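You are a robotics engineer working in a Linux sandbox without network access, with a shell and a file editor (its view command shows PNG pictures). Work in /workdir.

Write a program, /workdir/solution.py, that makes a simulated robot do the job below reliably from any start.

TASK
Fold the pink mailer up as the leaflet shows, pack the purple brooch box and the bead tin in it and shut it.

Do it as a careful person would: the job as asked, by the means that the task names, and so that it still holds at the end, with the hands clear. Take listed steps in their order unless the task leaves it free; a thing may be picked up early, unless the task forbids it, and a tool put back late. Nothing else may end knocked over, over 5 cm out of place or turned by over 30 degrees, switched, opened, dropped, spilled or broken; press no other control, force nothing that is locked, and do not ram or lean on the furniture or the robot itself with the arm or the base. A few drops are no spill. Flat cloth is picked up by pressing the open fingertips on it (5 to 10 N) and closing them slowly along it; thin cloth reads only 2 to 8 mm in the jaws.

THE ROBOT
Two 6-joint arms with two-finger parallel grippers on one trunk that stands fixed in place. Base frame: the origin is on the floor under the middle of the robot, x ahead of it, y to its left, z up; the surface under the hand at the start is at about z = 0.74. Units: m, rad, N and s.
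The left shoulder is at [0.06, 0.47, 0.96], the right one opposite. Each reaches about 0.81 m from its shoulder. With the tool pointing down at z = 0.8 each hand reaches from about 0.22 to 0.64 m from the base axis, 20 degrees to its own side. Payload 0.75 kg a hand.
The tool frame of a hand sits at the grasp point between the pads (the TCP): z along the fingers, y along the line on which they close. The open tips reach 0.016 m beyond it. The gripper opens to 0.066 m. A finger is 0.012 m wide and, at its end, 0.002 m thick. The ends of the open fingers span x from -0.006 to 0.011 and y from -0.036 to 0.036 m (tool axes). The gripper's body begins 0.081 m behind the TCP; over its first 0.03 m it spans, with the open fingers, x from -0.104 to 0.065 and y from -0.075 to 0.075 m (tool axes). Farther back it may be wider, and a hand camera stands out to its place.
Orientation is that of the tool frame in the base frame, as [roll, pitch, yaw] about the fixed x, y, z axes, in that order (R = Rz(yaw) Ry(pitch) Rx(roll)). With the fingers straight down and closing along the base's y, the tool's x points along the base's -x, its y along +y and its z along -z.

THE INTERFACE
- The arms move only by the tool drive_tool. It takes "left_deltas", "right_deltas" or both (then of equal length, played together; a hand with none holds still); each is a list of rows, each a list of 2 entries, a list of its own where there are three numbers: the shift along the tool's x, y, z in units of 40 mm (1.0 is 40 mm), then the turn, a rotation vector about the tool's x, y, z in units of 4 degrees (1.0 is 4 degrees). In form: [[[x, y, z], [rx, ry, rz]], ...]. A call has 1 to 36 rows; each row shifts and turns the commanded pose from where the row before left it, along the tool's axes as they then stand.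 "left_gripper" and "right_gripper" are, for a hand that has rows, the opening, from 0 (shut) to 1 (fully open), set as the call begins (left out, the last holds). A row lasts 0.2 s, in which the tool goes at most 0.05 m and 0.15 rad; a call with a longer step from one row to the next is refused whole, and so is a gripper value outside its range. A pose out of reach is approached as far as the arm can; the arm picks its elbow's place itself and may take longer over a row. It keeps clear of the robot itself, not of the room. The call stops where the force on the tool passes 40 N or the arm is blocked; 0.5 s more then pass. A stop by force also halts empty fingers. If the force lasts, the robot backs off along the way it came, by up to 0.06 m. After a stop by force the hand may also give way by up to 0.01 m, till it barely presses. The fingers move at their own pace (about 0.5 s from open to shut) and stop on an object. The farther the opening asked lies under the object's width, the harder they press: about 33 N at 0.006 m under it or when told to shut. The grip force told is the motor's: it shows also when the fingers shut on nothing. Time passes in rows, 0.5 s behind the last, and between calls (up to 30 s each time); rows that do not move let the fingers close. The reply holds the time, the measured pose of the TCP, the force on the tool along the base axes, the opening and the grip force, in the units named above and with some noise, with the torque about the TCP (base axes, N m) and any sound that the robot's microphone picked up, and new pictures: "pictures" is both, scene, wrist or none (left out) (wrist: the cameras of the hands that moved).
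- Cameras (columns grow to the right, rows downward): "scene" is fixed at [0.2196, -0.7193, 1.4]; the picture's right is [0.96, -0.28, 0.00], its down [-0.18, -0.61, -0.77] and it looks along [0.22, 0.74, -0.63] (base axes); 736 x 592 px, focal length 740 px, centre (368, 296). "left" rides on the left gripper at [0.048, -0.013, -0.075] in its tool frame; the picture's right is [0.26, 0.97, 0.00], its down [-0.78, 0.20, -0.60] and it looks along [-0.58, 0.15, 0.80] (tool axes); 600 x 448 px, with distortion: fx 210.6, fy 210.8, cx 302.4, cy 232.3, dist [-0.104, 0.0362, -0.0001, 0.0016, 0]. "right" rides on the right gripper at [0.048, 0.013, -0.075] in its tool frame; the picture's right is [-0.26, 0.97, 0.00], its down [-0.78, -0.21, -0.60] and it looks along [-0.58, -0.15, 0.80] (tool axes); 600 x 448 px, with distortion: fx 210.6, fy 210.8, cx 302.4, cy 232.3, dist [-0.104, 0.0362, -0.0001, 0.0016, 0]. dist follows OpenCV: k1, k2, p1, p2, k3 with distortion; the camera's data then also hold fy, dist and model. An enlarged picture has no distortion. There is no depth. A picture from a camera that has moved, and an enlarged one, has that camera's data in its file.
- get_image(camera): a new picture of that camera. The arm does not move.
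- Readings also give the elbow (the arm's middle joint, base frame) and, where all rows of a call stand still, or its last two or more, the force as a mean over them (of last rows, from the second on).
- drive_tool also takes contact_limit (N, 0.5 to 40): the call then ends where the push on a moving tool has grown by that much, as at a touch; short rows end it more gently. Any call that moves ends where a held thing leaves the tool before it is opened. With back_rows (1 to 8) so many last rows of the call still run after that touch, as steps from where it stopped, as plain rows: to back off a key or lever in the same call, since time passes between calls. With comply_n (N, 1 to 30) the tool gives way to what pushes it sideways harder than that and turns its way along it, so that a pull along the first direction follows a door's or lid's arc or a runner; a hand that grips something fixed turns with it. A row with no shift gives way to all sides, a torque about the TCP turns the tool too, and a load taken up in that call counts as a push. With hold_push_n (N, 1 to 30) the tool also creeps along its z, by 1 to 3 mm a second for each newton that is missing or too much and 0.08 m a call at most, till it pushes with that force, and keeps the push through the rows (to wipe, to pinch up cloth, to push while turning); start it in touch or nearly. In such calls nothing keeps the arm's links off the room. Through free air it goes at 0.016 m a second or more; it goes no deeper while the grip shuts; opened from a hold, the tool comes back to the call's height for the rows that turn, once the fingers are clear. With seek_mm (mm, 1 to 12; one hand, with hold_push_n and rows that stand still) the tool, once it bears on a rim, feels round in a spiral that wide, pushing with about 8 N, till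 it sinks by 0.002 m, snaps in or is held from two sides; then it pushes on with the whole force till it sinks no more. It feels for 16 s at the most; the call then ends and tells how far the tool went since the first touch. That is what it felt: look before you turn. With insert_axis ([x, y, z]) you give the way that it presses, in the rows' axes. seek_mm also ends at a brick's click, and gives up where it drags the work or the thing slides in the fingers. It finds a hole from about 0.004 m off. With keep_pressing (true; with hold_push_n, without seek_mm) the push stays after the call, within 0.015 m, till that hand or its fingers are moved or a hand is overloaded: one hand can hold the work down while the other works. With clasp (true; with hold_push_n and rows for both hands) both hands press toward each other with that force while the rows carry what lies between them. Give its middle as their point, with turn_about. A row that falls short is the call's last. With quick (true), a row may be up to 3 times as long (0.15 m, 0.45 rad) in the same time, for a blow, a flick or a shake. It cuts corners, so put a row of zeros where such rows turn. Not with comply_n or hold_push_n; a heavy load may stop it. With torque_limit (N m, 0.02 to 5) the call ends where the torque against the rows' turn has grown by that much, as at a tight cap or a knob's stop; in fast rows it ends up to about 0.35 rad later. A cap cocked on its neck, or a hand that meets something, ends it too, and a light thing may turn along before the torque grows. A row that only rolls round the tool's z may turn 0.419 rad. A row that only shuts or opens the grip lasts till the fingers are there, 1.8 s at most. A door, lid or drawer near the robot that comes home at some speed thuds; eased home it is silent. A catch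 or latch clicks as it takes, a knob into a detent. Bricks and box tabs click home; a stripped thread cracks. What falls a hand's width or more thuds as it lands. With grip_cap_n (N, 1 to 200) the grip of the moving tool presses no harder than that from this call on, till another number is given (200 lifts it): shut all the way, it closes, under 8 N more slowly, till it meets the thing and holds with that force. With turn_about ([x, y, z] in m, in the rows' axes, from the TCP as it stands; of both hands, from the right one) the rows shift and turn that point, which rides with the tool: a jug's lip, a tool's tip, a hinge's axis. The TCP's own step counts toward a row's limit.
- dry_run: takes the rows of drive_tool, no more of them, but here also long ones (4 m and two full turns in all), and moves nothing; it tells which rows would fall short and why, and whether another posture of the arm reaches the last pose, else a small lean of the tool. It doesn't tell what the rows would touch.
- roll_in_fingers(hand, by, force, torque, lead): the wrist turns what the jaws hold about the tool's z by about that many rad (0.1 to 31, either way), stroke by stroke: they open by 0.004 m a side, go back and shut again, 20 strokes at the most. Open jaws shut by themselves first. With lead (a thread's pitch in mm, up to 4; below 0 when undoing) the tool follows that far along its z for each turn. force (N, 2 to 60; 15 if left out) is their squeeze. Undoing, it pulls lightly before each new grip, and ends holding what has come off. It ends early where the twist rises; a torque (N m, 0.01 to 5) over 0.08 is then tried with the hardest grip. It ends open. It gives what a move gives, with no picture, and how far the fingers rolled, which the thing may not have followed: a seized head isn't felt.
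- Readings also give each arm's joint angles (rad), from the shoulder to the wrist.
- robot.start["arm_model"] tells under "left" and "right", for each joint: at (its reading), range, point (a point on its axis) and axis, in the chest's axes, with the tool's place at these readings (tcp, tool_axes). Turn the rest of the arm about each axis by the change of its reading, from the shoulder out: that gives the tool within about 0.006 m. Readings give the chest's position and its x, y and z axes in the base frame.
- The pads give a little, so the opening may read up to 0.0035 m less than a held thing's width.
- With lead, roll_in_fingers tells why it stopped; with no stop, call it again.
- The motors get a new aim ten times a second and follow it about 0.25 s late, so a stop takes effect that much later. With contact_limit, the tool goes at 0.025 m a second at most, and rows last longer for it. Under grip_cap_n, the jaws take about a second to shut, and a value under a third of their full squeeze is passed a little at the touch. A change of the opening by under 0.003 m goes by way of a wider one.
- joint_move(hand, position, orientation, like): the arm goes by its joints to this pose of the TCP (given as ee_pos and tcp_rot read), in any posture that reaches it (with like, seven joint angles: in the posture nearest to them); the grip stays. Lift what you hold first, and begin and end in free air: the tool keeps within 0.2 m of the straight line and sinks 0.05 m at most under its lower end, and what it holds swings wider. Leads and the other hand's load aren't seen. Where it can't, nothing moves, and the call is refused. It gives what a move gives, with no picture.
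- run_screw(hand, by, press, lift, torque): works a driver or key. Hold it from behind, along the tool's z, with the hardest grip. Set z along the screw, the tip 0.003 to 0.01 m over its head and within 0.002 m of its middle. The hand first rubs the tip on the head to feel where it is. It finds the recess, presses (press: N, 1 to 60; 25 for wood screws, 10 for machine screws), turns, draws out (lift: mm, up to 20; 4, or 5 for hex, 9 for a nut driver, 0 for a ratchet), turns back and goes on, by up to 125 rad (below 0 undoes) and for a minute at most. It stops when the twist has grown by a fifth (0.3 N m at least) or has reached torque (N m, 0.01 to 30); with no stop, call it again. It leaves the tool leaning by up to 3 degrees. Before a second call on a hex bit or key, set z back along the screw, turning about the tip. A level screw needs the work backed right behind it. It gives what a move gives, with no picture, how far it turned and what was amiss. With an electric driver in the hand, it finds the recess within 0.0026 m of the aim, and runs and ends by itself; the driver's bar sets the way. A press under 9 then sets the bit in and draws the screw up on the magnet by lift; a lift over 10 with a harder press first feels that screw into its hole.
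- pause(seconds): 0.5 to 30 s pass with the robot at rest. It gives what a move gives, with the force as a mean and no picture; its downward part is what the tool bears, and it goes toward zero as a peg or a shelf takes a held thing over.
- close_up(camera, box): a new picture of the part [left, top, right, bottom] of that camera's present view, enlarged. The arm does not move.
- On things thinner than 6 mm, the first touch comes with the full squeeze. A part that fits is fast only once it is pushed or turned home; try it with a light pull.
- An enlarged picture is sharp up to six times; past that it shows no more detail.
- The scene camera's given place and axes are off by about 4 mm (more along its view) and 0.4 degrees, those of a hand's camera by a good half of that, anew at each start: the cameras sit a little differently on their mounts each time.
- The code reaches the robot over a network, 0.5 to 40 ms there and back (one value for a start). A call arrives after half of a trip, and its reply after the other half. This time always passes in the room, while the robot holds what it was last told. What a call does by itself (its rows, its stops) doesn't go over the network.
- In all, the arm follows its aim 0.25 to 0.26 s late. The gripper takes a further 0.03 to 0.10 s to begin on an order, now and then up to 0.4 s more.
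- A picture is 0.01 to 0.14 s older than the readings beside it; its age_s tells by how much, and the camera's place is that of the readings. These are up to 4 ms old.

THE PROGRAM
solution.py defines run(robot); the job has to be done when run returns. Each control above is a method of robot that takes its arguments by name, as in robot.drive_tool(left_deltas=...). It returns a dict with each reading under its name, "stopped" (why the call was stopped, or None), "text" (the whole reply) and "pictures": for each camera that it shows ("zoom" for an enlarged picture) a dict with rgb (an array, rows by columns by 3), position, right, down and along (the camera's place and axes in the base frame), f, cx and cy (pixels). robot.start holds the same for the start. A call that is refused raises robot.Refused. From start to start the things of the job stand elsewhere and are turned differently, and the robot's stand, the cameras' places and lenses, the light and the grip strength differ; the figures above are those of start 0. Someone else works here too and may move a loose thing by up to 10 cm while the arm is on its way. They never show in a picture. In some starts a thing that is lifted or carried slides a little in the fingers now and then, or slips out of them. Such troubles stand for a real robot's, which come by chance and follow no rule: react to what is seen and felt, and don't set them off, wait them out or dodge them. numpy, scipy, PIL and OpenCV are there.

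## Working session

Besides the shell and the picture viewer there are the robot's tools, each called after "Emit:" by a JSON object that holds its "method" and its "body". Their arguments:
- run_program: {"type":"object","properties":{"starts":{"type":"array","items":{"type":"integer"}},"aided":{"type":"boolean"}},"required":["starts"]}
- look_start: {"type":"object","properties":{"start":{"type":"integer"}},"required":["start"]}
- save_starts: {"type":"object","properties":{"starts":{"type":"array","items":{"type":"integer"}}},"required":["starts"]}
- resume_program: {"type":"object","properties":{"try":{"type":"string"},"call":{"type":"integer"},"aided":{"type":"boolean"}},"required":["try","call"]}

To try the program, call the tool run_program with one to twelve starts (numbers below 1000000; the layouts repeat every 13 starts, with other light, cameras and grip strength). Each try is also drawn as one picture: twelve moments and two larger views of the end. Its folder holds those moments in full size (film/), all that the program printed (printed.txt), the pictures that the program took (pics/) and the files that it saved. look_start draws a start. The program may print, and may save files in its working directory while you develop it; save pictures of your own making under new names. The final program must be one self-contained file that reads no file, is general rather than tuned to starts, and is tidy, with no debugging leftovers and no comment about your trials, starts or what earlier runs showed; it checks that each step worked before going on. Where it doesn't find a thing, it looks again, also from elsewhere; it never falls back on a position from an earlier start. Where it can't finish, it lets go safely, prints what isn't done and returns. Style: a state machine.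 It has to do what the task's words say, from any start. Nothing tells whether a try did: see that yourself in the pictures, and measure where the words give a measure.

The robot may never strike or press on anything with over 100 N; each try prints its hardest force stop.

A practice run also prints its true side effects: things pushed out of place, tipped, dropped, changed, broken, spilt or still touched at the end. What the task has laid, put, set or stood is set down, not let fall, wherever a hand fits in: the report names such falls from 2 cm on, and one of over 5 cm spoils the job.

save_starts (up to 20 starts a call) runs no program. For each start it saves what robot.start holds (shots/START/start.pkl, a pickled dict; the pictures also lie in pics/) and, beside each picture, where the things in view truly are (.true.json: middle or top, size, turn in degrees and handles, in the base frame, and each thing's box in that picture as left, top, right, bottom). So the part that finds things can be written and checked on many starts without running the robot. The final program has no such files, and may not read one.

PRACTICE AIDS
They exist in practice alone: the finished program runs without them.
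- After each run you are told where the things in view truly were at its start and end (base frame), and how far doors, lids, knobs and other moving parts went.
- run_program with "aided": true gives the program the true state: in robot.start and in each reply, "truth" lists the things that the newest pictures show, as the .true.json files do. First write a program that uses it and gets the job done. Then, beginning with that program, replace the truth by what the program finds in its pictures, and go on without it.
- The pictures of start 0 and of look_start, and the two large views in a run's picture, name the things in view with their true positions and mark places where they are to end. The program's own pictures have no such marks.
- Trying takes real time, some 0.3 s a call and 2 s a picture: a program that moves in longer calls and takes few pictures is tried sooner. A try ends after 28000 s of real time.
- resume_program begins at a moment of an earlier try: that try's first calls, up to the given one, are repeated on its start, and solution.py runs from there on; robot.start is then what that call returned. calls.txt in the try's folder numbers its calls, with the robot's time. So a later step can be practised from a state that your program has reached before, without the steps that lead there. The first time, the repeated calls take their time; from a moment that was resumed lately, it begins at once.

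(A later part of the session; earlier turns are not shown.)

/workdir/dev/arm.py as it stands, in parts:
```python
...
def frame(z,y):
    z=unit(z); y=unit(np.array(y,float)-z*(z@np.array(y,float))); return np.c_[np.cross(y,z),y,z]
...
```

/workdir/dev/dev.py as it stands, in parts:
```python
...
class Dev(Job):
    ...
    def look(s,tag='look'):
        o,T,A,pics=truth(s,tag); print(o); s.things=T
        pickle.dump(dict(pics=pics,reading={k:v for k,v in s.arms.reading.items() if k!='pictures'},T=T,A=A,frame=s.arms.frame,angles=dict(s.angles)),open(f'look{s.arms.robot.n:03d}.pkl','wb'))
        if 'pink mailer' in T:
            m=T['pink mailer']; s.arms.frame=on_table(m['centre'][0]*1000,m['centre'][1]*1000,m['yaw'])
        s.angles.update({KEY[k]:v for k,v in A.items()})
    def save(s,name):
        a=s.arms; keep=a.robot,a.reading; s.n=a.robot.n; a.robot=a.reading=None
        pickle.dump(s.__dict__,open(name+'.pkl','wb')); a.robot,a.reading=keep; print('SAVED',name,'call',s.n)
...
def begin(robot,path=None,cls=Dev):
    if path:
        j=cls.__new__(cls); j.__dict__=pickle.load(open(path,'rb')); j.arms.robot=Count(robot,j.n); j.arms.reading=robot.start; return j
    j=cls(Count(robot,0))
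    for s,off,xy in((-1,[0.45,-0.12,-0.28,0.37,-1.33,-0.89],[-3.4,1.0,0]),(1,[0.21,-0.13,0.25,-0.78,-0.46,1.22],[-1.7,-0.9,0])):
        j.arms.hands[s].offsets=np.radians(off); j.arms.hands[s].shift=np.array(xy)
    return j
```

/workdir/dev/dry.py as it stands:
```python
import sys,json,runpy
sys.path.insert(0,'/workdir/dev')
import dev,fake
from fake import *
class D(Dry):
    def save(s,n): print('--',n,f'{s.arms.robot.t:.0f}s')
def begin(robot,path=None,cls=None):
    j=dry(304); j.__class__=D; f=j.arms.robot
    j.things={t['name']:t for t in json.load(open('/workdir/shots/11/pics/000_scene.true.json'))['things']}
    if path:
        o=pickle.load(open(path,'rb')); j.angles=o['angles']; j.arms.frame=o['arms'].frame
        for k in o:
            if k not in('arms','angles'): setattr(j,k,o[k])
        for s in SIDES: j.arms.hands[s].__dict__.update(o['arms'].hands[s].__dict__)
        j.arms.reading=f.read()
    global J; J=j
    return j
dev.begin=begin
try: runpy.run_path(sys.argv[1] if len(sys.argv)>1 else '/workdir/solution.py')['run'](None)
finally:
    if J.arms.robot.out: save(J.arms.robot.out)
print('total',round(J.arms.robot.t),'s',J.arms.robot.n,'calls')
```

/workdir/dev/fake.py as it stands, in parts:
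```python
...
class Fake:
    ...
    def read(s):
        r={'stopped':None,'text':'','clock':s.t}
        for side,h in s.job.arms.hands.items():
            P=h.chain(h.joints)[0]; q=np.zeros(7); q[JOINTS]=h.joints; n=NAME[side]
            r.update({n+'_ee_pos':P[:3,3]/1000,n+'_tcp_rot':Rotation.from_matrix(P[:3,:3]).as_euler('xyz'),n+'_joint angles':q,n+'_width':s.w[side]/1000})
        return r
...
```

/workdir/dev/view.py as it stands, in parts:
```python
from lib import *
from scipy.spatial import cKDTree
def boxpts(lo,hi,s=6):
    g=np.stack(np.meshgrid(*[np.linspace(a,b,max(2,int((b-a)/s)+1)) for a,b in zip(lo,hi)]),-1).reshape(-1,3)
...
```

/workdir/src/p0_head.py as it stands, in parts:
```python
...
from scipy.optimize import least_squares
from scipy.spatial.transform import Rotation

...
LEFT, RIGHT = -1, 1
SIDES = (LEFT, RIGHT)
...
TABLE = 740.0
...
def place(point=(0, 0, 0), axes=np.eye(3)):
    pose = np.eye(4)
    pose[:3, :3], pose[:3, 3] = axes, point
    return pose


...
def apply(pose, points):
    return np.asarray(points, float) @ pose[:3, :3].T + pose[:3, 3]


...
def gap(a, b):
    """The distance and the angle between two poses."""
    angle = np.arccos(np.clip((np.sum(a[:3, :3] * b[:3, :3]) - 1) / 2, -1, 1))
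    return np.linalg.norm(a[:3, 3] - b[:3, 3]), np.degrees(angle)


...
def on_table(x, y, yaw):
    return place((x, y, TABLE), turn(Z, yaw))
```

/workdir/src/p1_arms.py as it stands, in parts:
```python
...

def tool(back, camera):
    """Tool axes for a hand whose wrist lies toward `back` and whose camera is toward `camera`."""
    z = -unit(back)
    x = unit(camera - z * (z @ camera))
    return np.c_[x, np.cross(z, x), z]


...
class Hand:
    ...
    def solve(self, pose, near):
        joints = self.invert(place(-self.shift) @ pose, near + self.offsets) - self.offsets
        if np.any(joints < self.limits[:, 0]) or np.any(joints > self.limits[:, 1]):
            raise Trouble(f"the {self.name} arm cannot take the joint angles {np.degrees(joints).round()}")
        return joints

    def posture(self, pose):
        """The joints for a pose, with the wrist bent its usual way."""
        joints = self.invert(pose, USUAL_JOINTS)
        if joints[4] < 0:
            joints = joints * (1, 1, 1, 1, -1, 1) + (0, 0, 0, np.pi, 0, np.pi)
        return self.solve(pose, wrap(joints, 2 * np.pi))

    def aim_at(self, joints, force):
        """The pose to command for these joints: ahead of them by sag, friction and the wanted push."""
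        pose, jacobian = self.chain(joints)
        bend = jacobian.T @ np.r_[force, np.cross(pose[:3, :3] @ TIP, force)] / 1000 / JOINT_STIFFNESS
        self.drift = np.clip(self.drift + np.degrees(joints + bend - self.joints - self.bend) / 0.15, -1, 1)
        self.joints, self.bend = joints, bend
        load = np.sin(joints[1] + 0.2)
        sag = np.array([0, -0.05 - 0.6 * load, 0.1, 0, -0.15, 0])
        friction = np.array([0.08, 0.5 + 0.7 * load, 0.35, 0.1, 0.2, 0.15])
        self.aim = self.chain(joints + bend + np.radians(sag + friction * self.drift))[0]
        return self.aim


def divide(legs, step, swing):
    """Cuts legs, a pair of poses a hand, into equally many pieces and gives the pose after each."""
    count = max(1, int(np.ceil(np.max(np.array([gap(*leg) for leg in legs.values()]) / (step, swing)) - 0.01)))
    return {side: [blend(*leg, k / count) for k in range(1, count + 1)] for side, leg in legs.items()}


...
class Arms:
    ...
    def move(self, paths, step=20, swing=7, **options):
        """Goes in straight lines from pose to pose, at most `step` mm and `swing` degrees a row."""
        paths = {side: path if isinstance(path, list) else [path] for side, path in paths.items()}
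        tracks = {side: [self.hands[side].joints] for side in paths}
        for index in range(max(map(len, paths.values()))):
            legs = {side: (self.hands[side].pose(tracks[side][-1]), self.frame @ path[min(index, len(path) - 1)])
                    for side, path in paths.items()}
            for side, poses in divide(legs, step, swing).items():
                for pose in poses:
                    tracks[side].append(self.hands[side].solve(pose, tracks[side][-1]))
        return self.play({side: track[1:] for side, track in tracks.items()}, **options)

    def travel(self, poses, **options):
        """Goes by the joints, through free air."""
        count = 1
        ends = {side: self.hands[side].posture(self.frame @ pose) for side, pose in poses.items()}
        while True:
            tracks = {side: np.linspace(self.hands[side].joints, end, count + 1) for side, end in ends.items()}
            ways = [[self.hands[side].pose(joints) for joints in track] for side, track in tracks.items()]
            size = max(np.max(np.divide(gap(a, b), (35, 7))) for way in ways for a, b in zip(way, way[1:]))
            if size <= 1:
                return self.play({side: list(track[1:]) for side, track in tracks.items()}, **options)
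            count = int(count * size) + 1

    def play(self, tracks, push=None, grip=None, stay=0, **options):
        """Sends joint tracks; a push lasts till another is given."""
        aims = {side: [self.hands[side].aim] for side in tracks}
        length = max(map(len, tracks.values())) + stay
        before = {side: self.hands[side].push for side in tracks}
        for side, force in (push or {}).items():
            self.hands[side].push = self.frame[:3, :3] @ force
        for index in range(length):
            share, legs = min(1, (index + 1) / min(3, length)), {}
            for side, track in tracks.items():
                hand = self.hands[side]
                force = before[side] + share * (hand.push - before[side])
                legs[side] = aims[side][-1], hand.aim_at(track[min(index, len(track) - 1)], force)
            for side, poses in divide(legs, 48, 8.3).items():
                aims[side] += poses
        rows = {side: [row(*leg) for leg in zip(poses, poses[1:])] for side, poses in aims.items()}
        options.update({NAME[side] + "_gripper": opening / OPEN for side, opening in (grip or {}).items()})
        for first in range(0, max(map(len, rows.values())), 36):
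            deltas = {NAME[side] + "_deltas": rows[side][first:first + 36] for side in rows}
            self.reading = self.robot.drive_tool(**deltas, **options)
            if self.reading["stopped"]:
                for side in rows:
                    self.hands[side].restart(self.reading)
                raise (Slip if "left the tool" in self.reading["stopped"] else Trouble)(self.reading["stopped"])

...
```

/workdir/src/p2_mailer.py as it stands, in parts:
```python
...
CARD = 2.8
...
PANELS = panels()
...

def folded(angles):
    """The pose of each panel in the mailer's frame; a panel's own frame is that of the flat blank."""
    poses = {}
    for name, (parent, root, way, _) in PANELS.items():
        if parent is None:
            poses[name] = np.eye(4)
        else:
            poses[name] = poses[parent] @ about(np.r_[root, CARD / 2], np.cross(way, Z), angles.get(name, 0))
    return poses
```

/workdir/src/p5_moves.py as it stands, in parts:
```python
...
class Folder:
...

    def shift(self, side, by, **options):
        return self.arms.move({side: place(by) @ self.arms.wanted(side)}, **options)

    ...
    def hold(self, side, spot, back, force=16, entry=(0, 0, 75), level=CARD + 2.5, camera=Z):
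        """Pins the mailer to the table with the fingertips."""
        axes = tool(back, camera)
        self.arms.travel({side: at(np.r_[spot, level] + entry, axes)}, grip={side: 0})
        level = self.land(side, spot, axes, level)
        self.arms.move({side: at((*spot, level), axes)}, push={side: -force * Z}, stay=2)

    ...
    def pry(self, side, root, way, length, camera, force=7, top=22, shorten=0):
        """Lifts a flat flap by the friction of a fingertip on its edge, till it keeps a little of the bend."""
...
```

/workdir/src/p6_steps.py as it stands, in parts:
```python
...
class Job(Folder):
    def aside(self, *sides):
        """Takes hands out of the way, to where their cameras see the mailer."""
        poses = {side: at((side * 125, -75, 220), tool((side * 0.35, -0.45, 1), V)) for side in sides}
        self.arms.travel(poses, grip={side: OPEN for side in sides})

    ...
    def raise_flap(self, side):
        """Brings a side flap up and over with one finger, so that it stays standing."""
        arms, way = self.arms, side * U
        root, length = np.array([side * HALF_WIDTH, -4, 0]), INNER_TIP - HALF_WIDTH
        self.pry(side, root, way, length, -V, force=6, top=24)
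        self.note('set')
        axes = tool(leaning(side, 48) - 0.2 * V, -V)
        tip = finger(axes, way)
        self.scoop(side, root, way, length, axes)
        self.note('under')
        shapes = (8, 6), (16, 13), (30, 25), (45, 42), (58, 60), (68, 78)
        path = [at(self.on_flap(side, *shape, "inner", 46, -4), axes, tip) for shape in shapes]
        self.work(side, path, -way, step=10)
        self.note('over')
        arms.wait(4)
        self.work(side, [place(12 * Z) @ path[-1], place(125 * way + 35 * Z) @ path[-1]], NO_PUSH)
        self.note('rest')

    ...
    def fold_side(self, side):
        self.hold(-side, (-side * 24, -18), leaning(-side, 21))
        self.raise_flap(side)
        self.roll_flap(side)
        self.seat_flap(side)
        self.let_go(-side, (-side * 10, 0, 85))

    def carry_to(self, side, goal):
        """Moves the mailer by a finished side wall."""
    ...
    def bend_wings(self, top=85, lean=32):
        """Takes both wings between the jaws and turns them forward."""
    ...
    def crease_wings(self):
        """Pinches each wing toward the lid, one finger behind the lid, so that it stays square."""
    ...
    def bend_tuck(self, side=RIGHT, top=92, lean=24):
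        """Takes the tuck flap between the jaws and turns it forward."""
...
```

View /workdir/runs/044_start11/film.png

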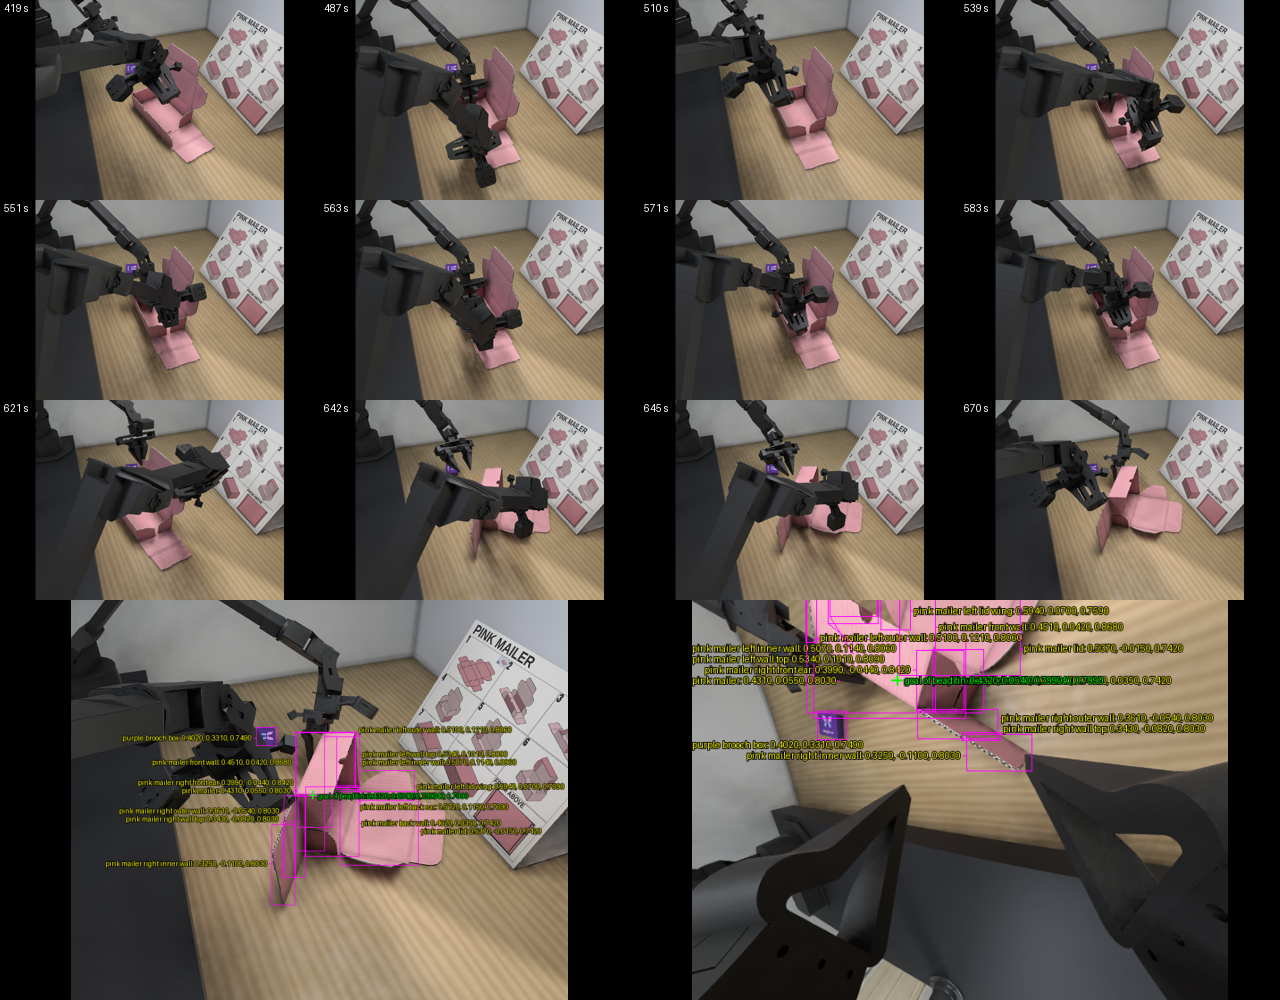

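```bash
cd /workdir && python3 - <<'E'
import re
p='src/p0_head.py'; s=open(p).read()
s=s.replace("from scipy.spatial.transform","from scipy.spatial import cKDTree\nfrom scipy.spatial.transform")
s+='''def block(low, high, spacing=16):
    """Points that fill a box."""
    ranges = [np.linspace(a, b, int(np.ceil((b - a) / spacing)) + 1) for a, b in zip(low, high)]
    return np.stack(np.meshgrid(*ranges), -1).reshape(-1, len(low))


'''
open(p,'w').write(s)
p='src/p1_arms.py'; s=open(p).read()
s=s.replace('''

def tool(back, camera):''','''HULL = np.vstack([block((-4, -35, -15), (8, 35, 16)), block((-18, -52, -55), (20, 52, -20)),
                  block((-20, -72, -105), (20, 72, -70)), block((25, -25, -112), (65, 25, -78)),
                  block((-115, -24, -148), (-25, 24, -98), 24), block((-25, -25, -215), (25, 25, -105), 25)])


def tool(back, camera):''',1)
a=s.index("    def travel("); b=s.index("    def play(")
s=s[:a]+'''    def travel(self, poses, obstacles, **options):
        """Goes by the joints through free air, making a detour where obstacles are near the way."""
        tracks = {}
        for side, pose in poses.items():
            hand, other = self.hands[side], self.hands[-side]
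            others = [other.pose(other.joints)] if -side not in poses else [self.frame @ poses[-side]]
            tree = cKDTree(np.vstack([obstacles] + [apply(pose, HULL) for pose in others]))
            tracks[side], best = None, -np.inf
            for track in hand.routes(self.frame @ pose, [self.frame[:3, :3] @ way * size for size in (50, 110)
                                                         for way in (Z, (side, -0.3, 0.5), (side / 2, -1, 0.3))]):
                room = [hand.room(joints, tree) for joints in track]
                spare = min(room) - min(room[0], room[-1], 25)
                if spare > best + 2:
                    tracks[side], best = track[1:], spare
                if spare > -2:
                    break
        self.play(tracks, **options)

'''+s[b:]
s=s.replace('''    def aim_at(self''','''    def between(self, start, end):
        """Joint angles on the straight way between two postures, a row apart."""
        count = 1
        while True:
            track = np.linspace(start, end, count + 1)
            poses = [self.pose(joints) for joints in track]
            size = max(np.max(np.divide(gap(a, b), (35, 7))) for a, b in zip(poses, poses[1:]))
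            if size <= 1:
                return list(track[1:])
            count = int(count * size) + 1

    def routes(self, pose, detours):
        """Joint tracks to a pose: the straight one first, then ones that step aside at either end or both."""
        start, end = self.joints, self.posture(pose)
        yield [start] + self.between(start, end)
        for detour in detours:
            for ends in (start,), (end,), (start, end):
                try:
                    stops = [start] + [self.solve(place(detour) @ self.pose(joints), joints) for joints in ends] + [end]
                except Trouble:
                    continue
                yield [start] + [joints for leg in zip(stops, stops[1:]) for joints in self.between(*leg)]

    def room(self, joints, obstacles):
        """The hand's distance from the obstacles, the table and the robot's stand."""
        x, y, z = apply(self.pose(joints), HULL).T
        stand = np.hypot(np.maximum(x - 180, 0), np.maximum(z - TABLE - 95, 0))
        return min(obstacles.query(np.c_[x, y, z], distance_upper_bound=40)[0].min(), z.min() - TABLE, stand.min())

    def aim_at(self''')
s=s.replace("return self.play({side: track[1:] for side, track in tracks.items()}, **options)","self.play({side: track[1:] for side, track in tracks.items()}, **options)")
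open(p,'w').write(s)
p='src/p2_mailer.py'; s=open(p).read()
s=s.replace('''

def folded(angles):''','''

def filling(outline, spacing):
    """Points in the middle of the card that fill a panel."""
    outline = np.array(outline, np.float32)
    points = block(outline.min(0), outline.max(0), spacing)
    inside = [cv2.pointPolygonTest(outline, point, True) > -1 for point in points.tolist()]
    return np.c_[points[inside], np.full(sum(inside), CARD / 2)]


FILLING = {name: filling(outline, 9) for name, (_, _, _, outline) in PANELS.items()}


def folded(angles):''')
open(p,'w').write(s)
p='src/p5_moves.py'; s=open(p).read()
s=s.replace('''    def shift(self''','''    def travel(self, poses, **options):
        card = [apply(self.arms.frame @ pose, FILLING[name]) for name, pose in folded(self.angles).items()]
        self.arms.travel(poses, np.vstack(card), **options)

    def shift(self''')
s=s.replace("self.arms.travel({side: at","self.travel({side: at")
open(p,'w').write(s)
p='src/p6_steps.py'; s=open(p).read()
s=s.replace("self.arms.travel(","self.travel(").replace("arms.travel(","self.travel(")
s=s.replace("self.pry(side, root, way, length, -V, force=6, top=24)","self.pry(side, root + 64.4 * way, way, length - 64.4, -V, force=6, top=34)")
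open(p,'w').write(s)
E
cat > solution.py <<'E'
import sys
sys.path.insert(0,'/workdir/dev')
from dev import *
def run(robot):
    j=begin(robot,'/workdir/runs/044_start11/a.pkl'); j.cams=('scene',)
    j.fold_side(RIGHT); j.aside(*SIDES); j.look(); j.save('a')
    if j.angles['top',RIGHT]<70: return
    j.carry_to(RIGHT,on_table(380,0,-90)); j.aside(*SIDES); j.look(); j.save('b')
    j.bend_wings(); j.crease_wings(); j.aside(*SIDES); j.look(); j.save('c')
    j.bend_tuck(); j.aside(*SIDES); j.look(); j.save('d')
E
time python3 dev/dry.py 2>&1 | grep -v "off\|Rfront ear=-*[01]$" | tail -50 | cut -c1-200
```

```text
51s fold_side:198>roll_flap:168 Rfinger/Rfront ear=2
62s fold_side:198>roll_flap:177 Rfinger/Rfront ear=-1 hands=16
63s fold_side:198>roll_flap:179 Rfinger/Rfront ear=6
64s fold_side:198>roll_flap:180 Rfinger/Rfront ear=7
66s fold_side:199>seat_flap:189 Rfinger/Rtop=7 Rfinger/Rinner=7
67s fold_side:199>seat_flap:189 Rfinger/Router=3 Rfinger/Rtop=-1 Rfinger/Rinner=-1
68s fold_side:199>seat_flap:191 Rfinger/Router=3 Rfinger/Rtop=-1 Rfinger/Rinner=-1
69s fold_side:199>seat_flap:191 Rfinger/Router=3 Rfinger/Rtop=-1 Rfinger/Rinner=-1
-- a 82s
89s carry_to:208 Rfinger/Rfront ear=-1 Rfinger/Router=-1 Rfinger/Rtop=-1 Rfinger/Rinner=-1
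91s carry_to:209 Rfinger/Rfront ear=-1 Rfinger/Router=-1 Rfinger/Rtop=-1 Rfinger/Rinner=-1 Rfinger/front=-1
-- b 99s
105s bend_wings:229 Lfinger/Lwing=-1 Rfinger/Rwing=-1
109s bend_wings:231 Lfinger/Lwing=-1 Rfinger/Rwing=-1
125s crease_wings:253>go:249 Lfinger/Lwing=-1 Rfinger/Rwing=-1
126s crease_wings:255>go:249 Lfinger/lid=2 Lfinger/Lwing=-1 Rfinger/lid=2 Rfinger/Rwing=-1
128s crease_wings:257>go:249 Lfinger/lid=-1 Lfinger/tuck=3 Lfinger/Lwing=-1 Rfinger/lid=-1 Rfinger/tuck=3 Rfinger/Rwing=-1 Lroot/Lwing=4 Rroot/Rwing=4
133s crease_wings:261>go:249 Lfinger/Lwing=-1 Lroot/Lwing=7 Rfinger/Rwing=-1 Rroot/Rwing=7
134s crease_wings:262>go:249 Lfinger/Lwing=-1 Rfinger/Rwing=-1
-- c 143s
151s bend_tuck:277>hold_rim:267 Lfinger/Louter=1 Lfinger/Ltop=0 Lfinger/Linner=2 Lfinger/Lfront ear=5
152s bend_tuck:277>hold_rim:267 Lfinger/Lfront ear=6 Lfinger/Louter=2 Lfinger/Ltop=1 Lfinger/Linner=3
158s bend_tuck:279 R elbow=42
159s bend_tuck:280 R elbow=42 Rfinger/tuck=-1
164s bend_tuck:282 Rfinger/tuck=-1
-- d 178s
total 178 s 87 calls
real	0m10.575s
user	0m10.368s
sys	0m0.143s
```

Emit:
{"method": "resume_program", "body": {"try": "044_start11", "call": 321, "aided": true}}

```text
start 11: the program crashed; ended at 662 s after 101 calls; force stops 0; side effects: none; picture: runs/045_start11/film.png
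truly, at the start (base frame, m): pink mailer middle [0.304, 0.0, 0.741], turned -88.0 degrees; purple brooch box middle [0.402, 0.331, 0.749], turned -103.0 degrees; pink mailer inside top [0.308, 0.001, 0.743], turned -88.0 degrees; bead tin middle [0.474, -0.226, 0.748], turned 56.0 degrees; pink mailer right outer wall middle [0.31, -0.128, 0.741], turned to 0.0 degrees (shut 90.0, open 0.0); pink mailer right wall top middle [0.311, -0.162, 0.741], turned to 0.0 degrees (shut 90.0, open 0.0); pink mailer right back ear middle [0.4, -0.118, 0.741], turned to 0.0 degrees (shut 90.0, open 0.0); pink mailer right inner wall middle [0.313, -0.196, 0.741], turned to 0.0 degrees (shut 90.0, open 0.0); pink mailer right front ear middle [0.219, -0.126, 0.741], turned to -0.0 degrees (shut 90.0, open 0.0); pink mailer left back ear middle [0.39, 0.126, 0.741], turned to 0.0 degrees (shut 90.0, open 0.0); pink mailer left inner wall middle [0.296, 0.196, 0.741], turned to 0.0 degrees (shut 90.0, open 0.0); pink mailer left wall top middle [0.297, 0.163, 0.741], turned to 0.0 degrees (shut 90.0, open 0.0); pink mailer back wall middle [0.397, 0.004, 0.741], turned to -0.0 degrees (shut 90.0, open 0.0); pink mailer left outer wall middle [0.299, 0.129, 0.741], turned to 0.0 degrees (shut 90.0, open 0.0); pink mailer right lid wing middle [0.493, -0.101, 0.741], turned to 0.0 degrees (shut 90.0, open 0.0); pink mailer front wall middle [0.213, -0.004, 0.741], turned to 0.0 degrees (shut 90.0, open 0.0)
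truly, at the end (base frame, m): pink mailer middle [0.294, -0.032, 0.839], turned 122.0 degrees; purple brooch box middle [0.402, 0.331, 0.749], turned -103.0 degrees; pink mailer inside top [0.292, -0.036, 0.839], turned 122.0 degrees; bead tin middle [0.397, -0.424, 0.748], turned 0.0 degrees; pink mailer right lid wing middle [0.325, -0.137, 0.938], turned to 98.2 degrees (shut 90.0, open 0.0); pink mailer right back ear middle [0.273, -0.062, 0.94], turned to 83.0 degrees (shut 90.0, open 0.0); pink mailer lid middle [0.313, -0.161, 0.856], turned to 7.1 degrees (shut 90.0, open 0.0); pink mailer right front ear middle [0.332, -0.025, 0.948], turned to 66.3 degrees (shut 90.0, open 0.0); pink mailer right outer wall middle [0.285, -0.017, 0.966], turned to -0.5 degrees (shut 90.0, open 0.0); pink mailer right wall top middle [0.282, -0.013, 1.0], turned to 4.2 degrees (shut 90.0, open 0.0); pink mailer right inner wall middle [0.283, -0.013, 1.033], turned to 6.9 degrees (shut 90.0, open 0.0); pink mailer back wall middle [0.259, -0.09, 0.843], turned to 91.3 degrees (shut 90.0, open 0.0); pink mailer tuck flap middle [0.368, -0.227, 0.868], turned to -1.1 degrees (shut 90.0, open 0.0); pink mailer front wall middle [0.362, -0.026, 0.843], turned to 91.2 degrees (shut 90.0, open 0.0); pink mailer left outer wall middle [0.318, -0.07, 0.745], turned to 89.6 degrees (shut 90.0, open 0.0)
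truly, parts that move: pink mailer right outer wall turns from 90 (shut) to 0 (open) degrees: 0 at the start, -0.5 to 0.6 on the way, -0.5 at the end; pink mailer right wall top turns from 90 (shut) to 0 (open) degrees: 0 at the start, -1.3 to 15.5 on the way, 4.2 at the end; pink mailer right back ear turns from 90 (shut) to 0 (open) degrees: 0 at the start, 0 to 83.6 on the way, 83 at the end; pink mailer right inner wall turns from 90 (shut) to 0 (open) degrees: 0 at the start, -0.2 to 21.8 on the way, 6.9 at the end; pink mailer right front ear turns from 90 (shut) to 0 (open) degrees: -0 at the start, -0 to 141.6 on the way, 66.3 at the end; pink mailer left back ear turns from 90 (shut) to 0 (open) degrees: 0 at the start, 0 to 89.5 on the way, 89.5 at the end; pink mailer left inner wall turns from 90 (shut) to 0 (open) degrees: 0 at the start, 0 to 98 on the way, 98 at the end; pink mailer left wall top turns from 90 (shut) to 0 (open) degrees: 0 at the start, 0 to 94.9 on the way, 94.9 at the end
24,-101 bw=84 fw=91 lbe=90 liw=98 llw=104 low=90 lwt=81 rbe=83 rfe=66 rlw=167 |l [-60.  76. 134.] e[-8.5  5.9 -1.4] w17 |r [ 55.  75. 136.] e[ 3.5  5.1 -0.2] w18
[415 650s] pinched: M=403,-25,-102 bw=84 fw=91 lbe=90 liw=98 llw=104 low=90 lwt=81 rbe=83 rfe=66 rlw=167 |l [-60.  76. 135.] e[-7.8  6.  -1.3] w17 |r [ 55.  75. 136.] e[ 2.9  5.2 -0.1] w18
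[422 662s] look: M=294,-32,122 tilt82 bw=91 fw=91 l=7 llw=59 low=90 lwt=95 rbe=83 rfe=66 riw=7 rlw=98 rwt=4
SAVED c call 422
Traceback (most recent call last):
  File "solution.py", line 10, in run
    j.bend_tuck(); j.aside(*SIDES); j.look(); j.save('d')
    ~~~~~~~~~~~^^
  File "/workdir/src/p6_steps.py", line 277, in bend_tuck
    self.hold_rim(-side)
    ~~~~~~~~~~~~~^^^^^^^
  File "/workdir/src/p6_steps.py", line 267, in hold_rim
    self.hold(side, (side * 95.5, -22), leaning(side, 30), force, entry=(side * 25, 0, 35), level=66, camera=-V)
    ~~~~~~~~~^^^^^^^^^^^^^^^^^^^^^^^^^^^^^^^^^^^^^^^^^^^^^^^^^^^^^^^^^^^^^^^^^^^^^^^^^^^^^^^^^^^^^^^^^^^^^^^^^^^
  File "/workdir/src/p5_moves.py", line 48, in hold
    self.travel({side: at(np.r_[spot, level] + entry, axes)}, grip={side: 0})
    ~~~~~~~~~~~^^^^^^^^^^^^^^^^^^^^^^^^^^^^^^^^^^^^^^^^^^^^^^^^^^^^^^^^^^^^^^
  File "/workdir/src/p5_moves.py", line 28, in travel
    self.arms.travel(poses, np.vstack(card), **options)
    ~~~~~~~~~~~~~~~~^^^^^^^^^^^^^^^^^^^^^^^^^^^^^^^^^^^
  File "/workdir/src/p1_arms.py", line 193, in travel
    for track in hand.routes(self.frame @ pose, [self.frame[:3, :3] @ way * size for size in (50, 110)
                 ~~~~~~~~~~~^^^^^^^^^^^^^^^^^^^^^^^^^^^^^^^^^^^^^^^^^^^^^^^^^^^^^^^^^^^^^^^^^^^^^^^^^^
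  File "/workdir/src/p1_arms.py", line 113, in routes
    start, end = self.joints, self.posture(pose)
                              ~~~~~~~~~~~~^^^^^^
  File "/workdir/src/p1_arms.py", line 95, in posture
    joints = self.invert(pose, USUAL_JOINTS)
  File "/workdir/src/p1_arms.py", line 74, in invert
    raise Trouble(f"the {self.name} hand cannot reach its place")
lib.Trouble: the left hand cannot reach its place
```

```bash
cd /workdir && head -30 runs/045_start11/printed.txt | sed 's/lbe=90 //; s/lfe=90 //; s/liw=9[0-9] //; s/llw=4 //; s/low=90 lwt=8[0-9] //; s/bw=84 fw=84 //' | cut -c1-230;  grep -E '^(34[0-7]) ' runs/045_start11/log.txt | sed 's/s l .*| r/ r/' | cut -c1-190
```

```text
[331 532s] touch: M=416,6,-89 rbe=83 rfe=81 |l [-27. -18.   5.] e[-2.9  0.1 -0.3] w0 |r [194.  -4.   4.] e[ 2.7 -0.2  0.4] w66
   off [1.1 2.3 2.2] [-5.5 -0.  -2. ]
   off [0.7 2.4 2.7] [-5.2 -0.  -2.5]
   off [0.4 2.5 3.4] [-4.8  0.  -3.1]
   off [0.3 2.5 3.4] [-4.4  0.  -3.8]
[337 538s] pried: M=417,6,-88 rbe=83 rfe=81 riw=22 rwt=15 |l [-27. -17.   5.] e[-3.   0.5 -0.1] w0 |r [182.  -1.  41.] e[0.7 2.7 2.8] w66
[339 539s] set: M=417,6,-88 rbe=83 rfe=81 riw=7 rwt=2 |l [-27. -17.   5.] e[-3.   0.6  0.1] w0 |r [191.  -2.  50.] e[-2.5  2.   3.8] w66
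[344 544s] low: M=416,6,-88 rbe=83 rfe=81 riw=7 rwt=2 |l [-27. -17.   5.] e[-3.1  0.5 -0. ] w0 |r [207.  -2.  34.] e[-3.5  2.4  5.8] w66
[346 546s] under: M=417,8,-88 rbe=83 rfe=81 riw=3 |l [-28. -17.   5.] e[-4.3  0.8 -0.2] w0 |r [204.   3.  27.] e[14.2  6.7 -1.8] w66
[348 551s] over: M=417,9,-87 rbe=83 rfe=81 |l [-29. -17.   5.] e[-4.9  0.9 -0.1] w0 |r [ 54.  -7. 114.] e[-3.5 -3.4 -0.6] w66
[351 557s] rest: M=417,8,-87 rbe=83 rfe=81 riw=7 |l [-29. -17.   5.] e[-4.9  0.9 -0.1] w0 |r [178.  -5. 153.] e[-4.3 -0.7  3.1] w66
[354 562s] up: M=417,8,-87 rbe=83 rfe=87 rwt=4 |l [-29. -17.   5.] e[-4.9  0.9 -0.2] w0 |r [ 82. -35.  78.] e[-3.3 -1.9  1.6] w66
[362 568s] roll 148: M=417,8,-87 rbe=83 rfe=88 riw=7 rwt=4 |l [-29. -17.   5.] e[-4.7  0.9 -0.2] w0 |r [ 89. -36.  41.] e[-1.1 -2.5 -2.9] w20
[364 570s] roll 162: M=417,8,-87 rbe=83 rfe=88 riw=7 rwt=4 |l [-29. -17.   5.] e[-4.7  0.9 -0.2] w0 |r [ 91. -36.  40.] e[-1.4 -2.6 -2.9] w15
[366 570s] roll 180: M=417,8,-87 rbe=83 rfe=91 riw=7 rwt=4 |l [-29. -17.   5.] e[-4.7  0.9 -0.2] w0 |r [ 93. -35.  38.] e[-2.3 -2.1 -3.6] w8
[369 574s] turned: M=417,8,-87 rbe=83 rfe=88 riw=7 rwt=4 |l [-29. -17.   5.] e[-4.7  0.9 -0.1] w0 |r [ 96. -36.  34.] e[ 0.7 -2.6 -6.2] w7
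[377 582s] seated 61.8: M=417,8,-87 rbe=83 rfe=56 riw=7 rwt=4 |l [-29. -17.   5.] e[-4.7  0.8 -0.1] w0 |r [101. -22.  43.] e[  9.   -9.7 -17.5] w0
[385 594s] look: M=417,8,-87 rbe=83 rfe=65
SAVED a call 385
[395 613s] look: M=388,-14,-89 bw=84 fw=91 rbe=83 rfe=65
SAVED b call 395
[399 620s] forked: M=388,-14,-88 bw=84 fw=91 llw=3 rbe=83 rfe=65 rwt=4 |l [-124.   71.  136.] e[-2.7 -3.8 -3.2] w2 |r [119.  76. 136.] e[-1.8 -0.6 -2.9] w2
[401 625s] turned: M=388,-5,-93 bw=84 fw=92 llw=89 rbe=83 rfe=65 rlw=81 |l [-93.  42. 141.] e[-3.7 -0.4 -2. ] w2 |r [ 87.  40. 142.] e[-2.5 -2.8 -0.8] w2
[406 634s] bent: M=391,-10,-91 bw=84 fw=91 llw=50 rbe=83 rfe=65 rlw=45 rwt=4 |r [123.  32. 196.] e[-4.4 -2.   4.7] w30
[409 642s] 88: M=398,10,-102 bw=84 fw=91 llw=104 rbe=83 rfe=65 rlw=64 |l [-95.  72. 134.] e[-6.6  3.4 -1.7] w44 |r [ 90.  71. 136.] e[ 1.8  2.8 -0. ] w44
[411 643s] 66: M=400,-18,-97 bw=84 fw=91 llw=99 rbe=83 rfe=66 rlw=142 |l [-75.  69. 135.] e[-8.9  6.3 -1.8] w33 |r [ 67.  66. 136.] e[ 1.   2.5 -0.8] w33
[413 645s] pinched: M=403,-24,-101 bw=84 fw=91 llw=104 rbe=83 rfe=66 rlw=167 |l [-60.  76. 134.] e[-8.5  5.9 -1.4] w17 |r [ 55.  75. 136.] e[ 3.5  5.1 -0.2] w18
[415 650s] pinched: M=403,-25,-102 bw=84 fw=91 llw=104 rbe=83 rfe=66 rlw=167 |l [-60.  76. 135.] e[-7.8  6.  -1.3] w17 |r [ 55.  75. 136.] e[ 2.9  5.2 -0.1] w18
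[422 662s] look: M=294,-32,122 tilt82 bw=91 fw=91 l=7 llw=59 low=90 lwt=95 rbe=83 rfe=66 riw=7 rlw=98 rwt=4
SAVED c call 422
340 541 r p[ 420 -219 88] F[ 9 2 -7] q[ 18 24 123 90 40 -57] w66.1
341 542 r p[ 419 -212 49] F[-8 -4 4] q[ 19 31 123 99 40 -66] w66.1
342 543 r p[ 418 -213 40] F[-7 -5 11] q[ 19 32 122 100 40 -68] w65.5
343 544 r p[ 421 -211 47] F[ 0 0 -8] q[ 19 32 122 100 40 -67] w66.1
345 546 r p[ 425 -209 39] F[-14 -17 15] q[ 20 33 122 102 39 -67] w66.1
347 551 r p[411 -58 127] F[-7 -7 4] q[ 40 27 105 82 27 -27] w66.1
```

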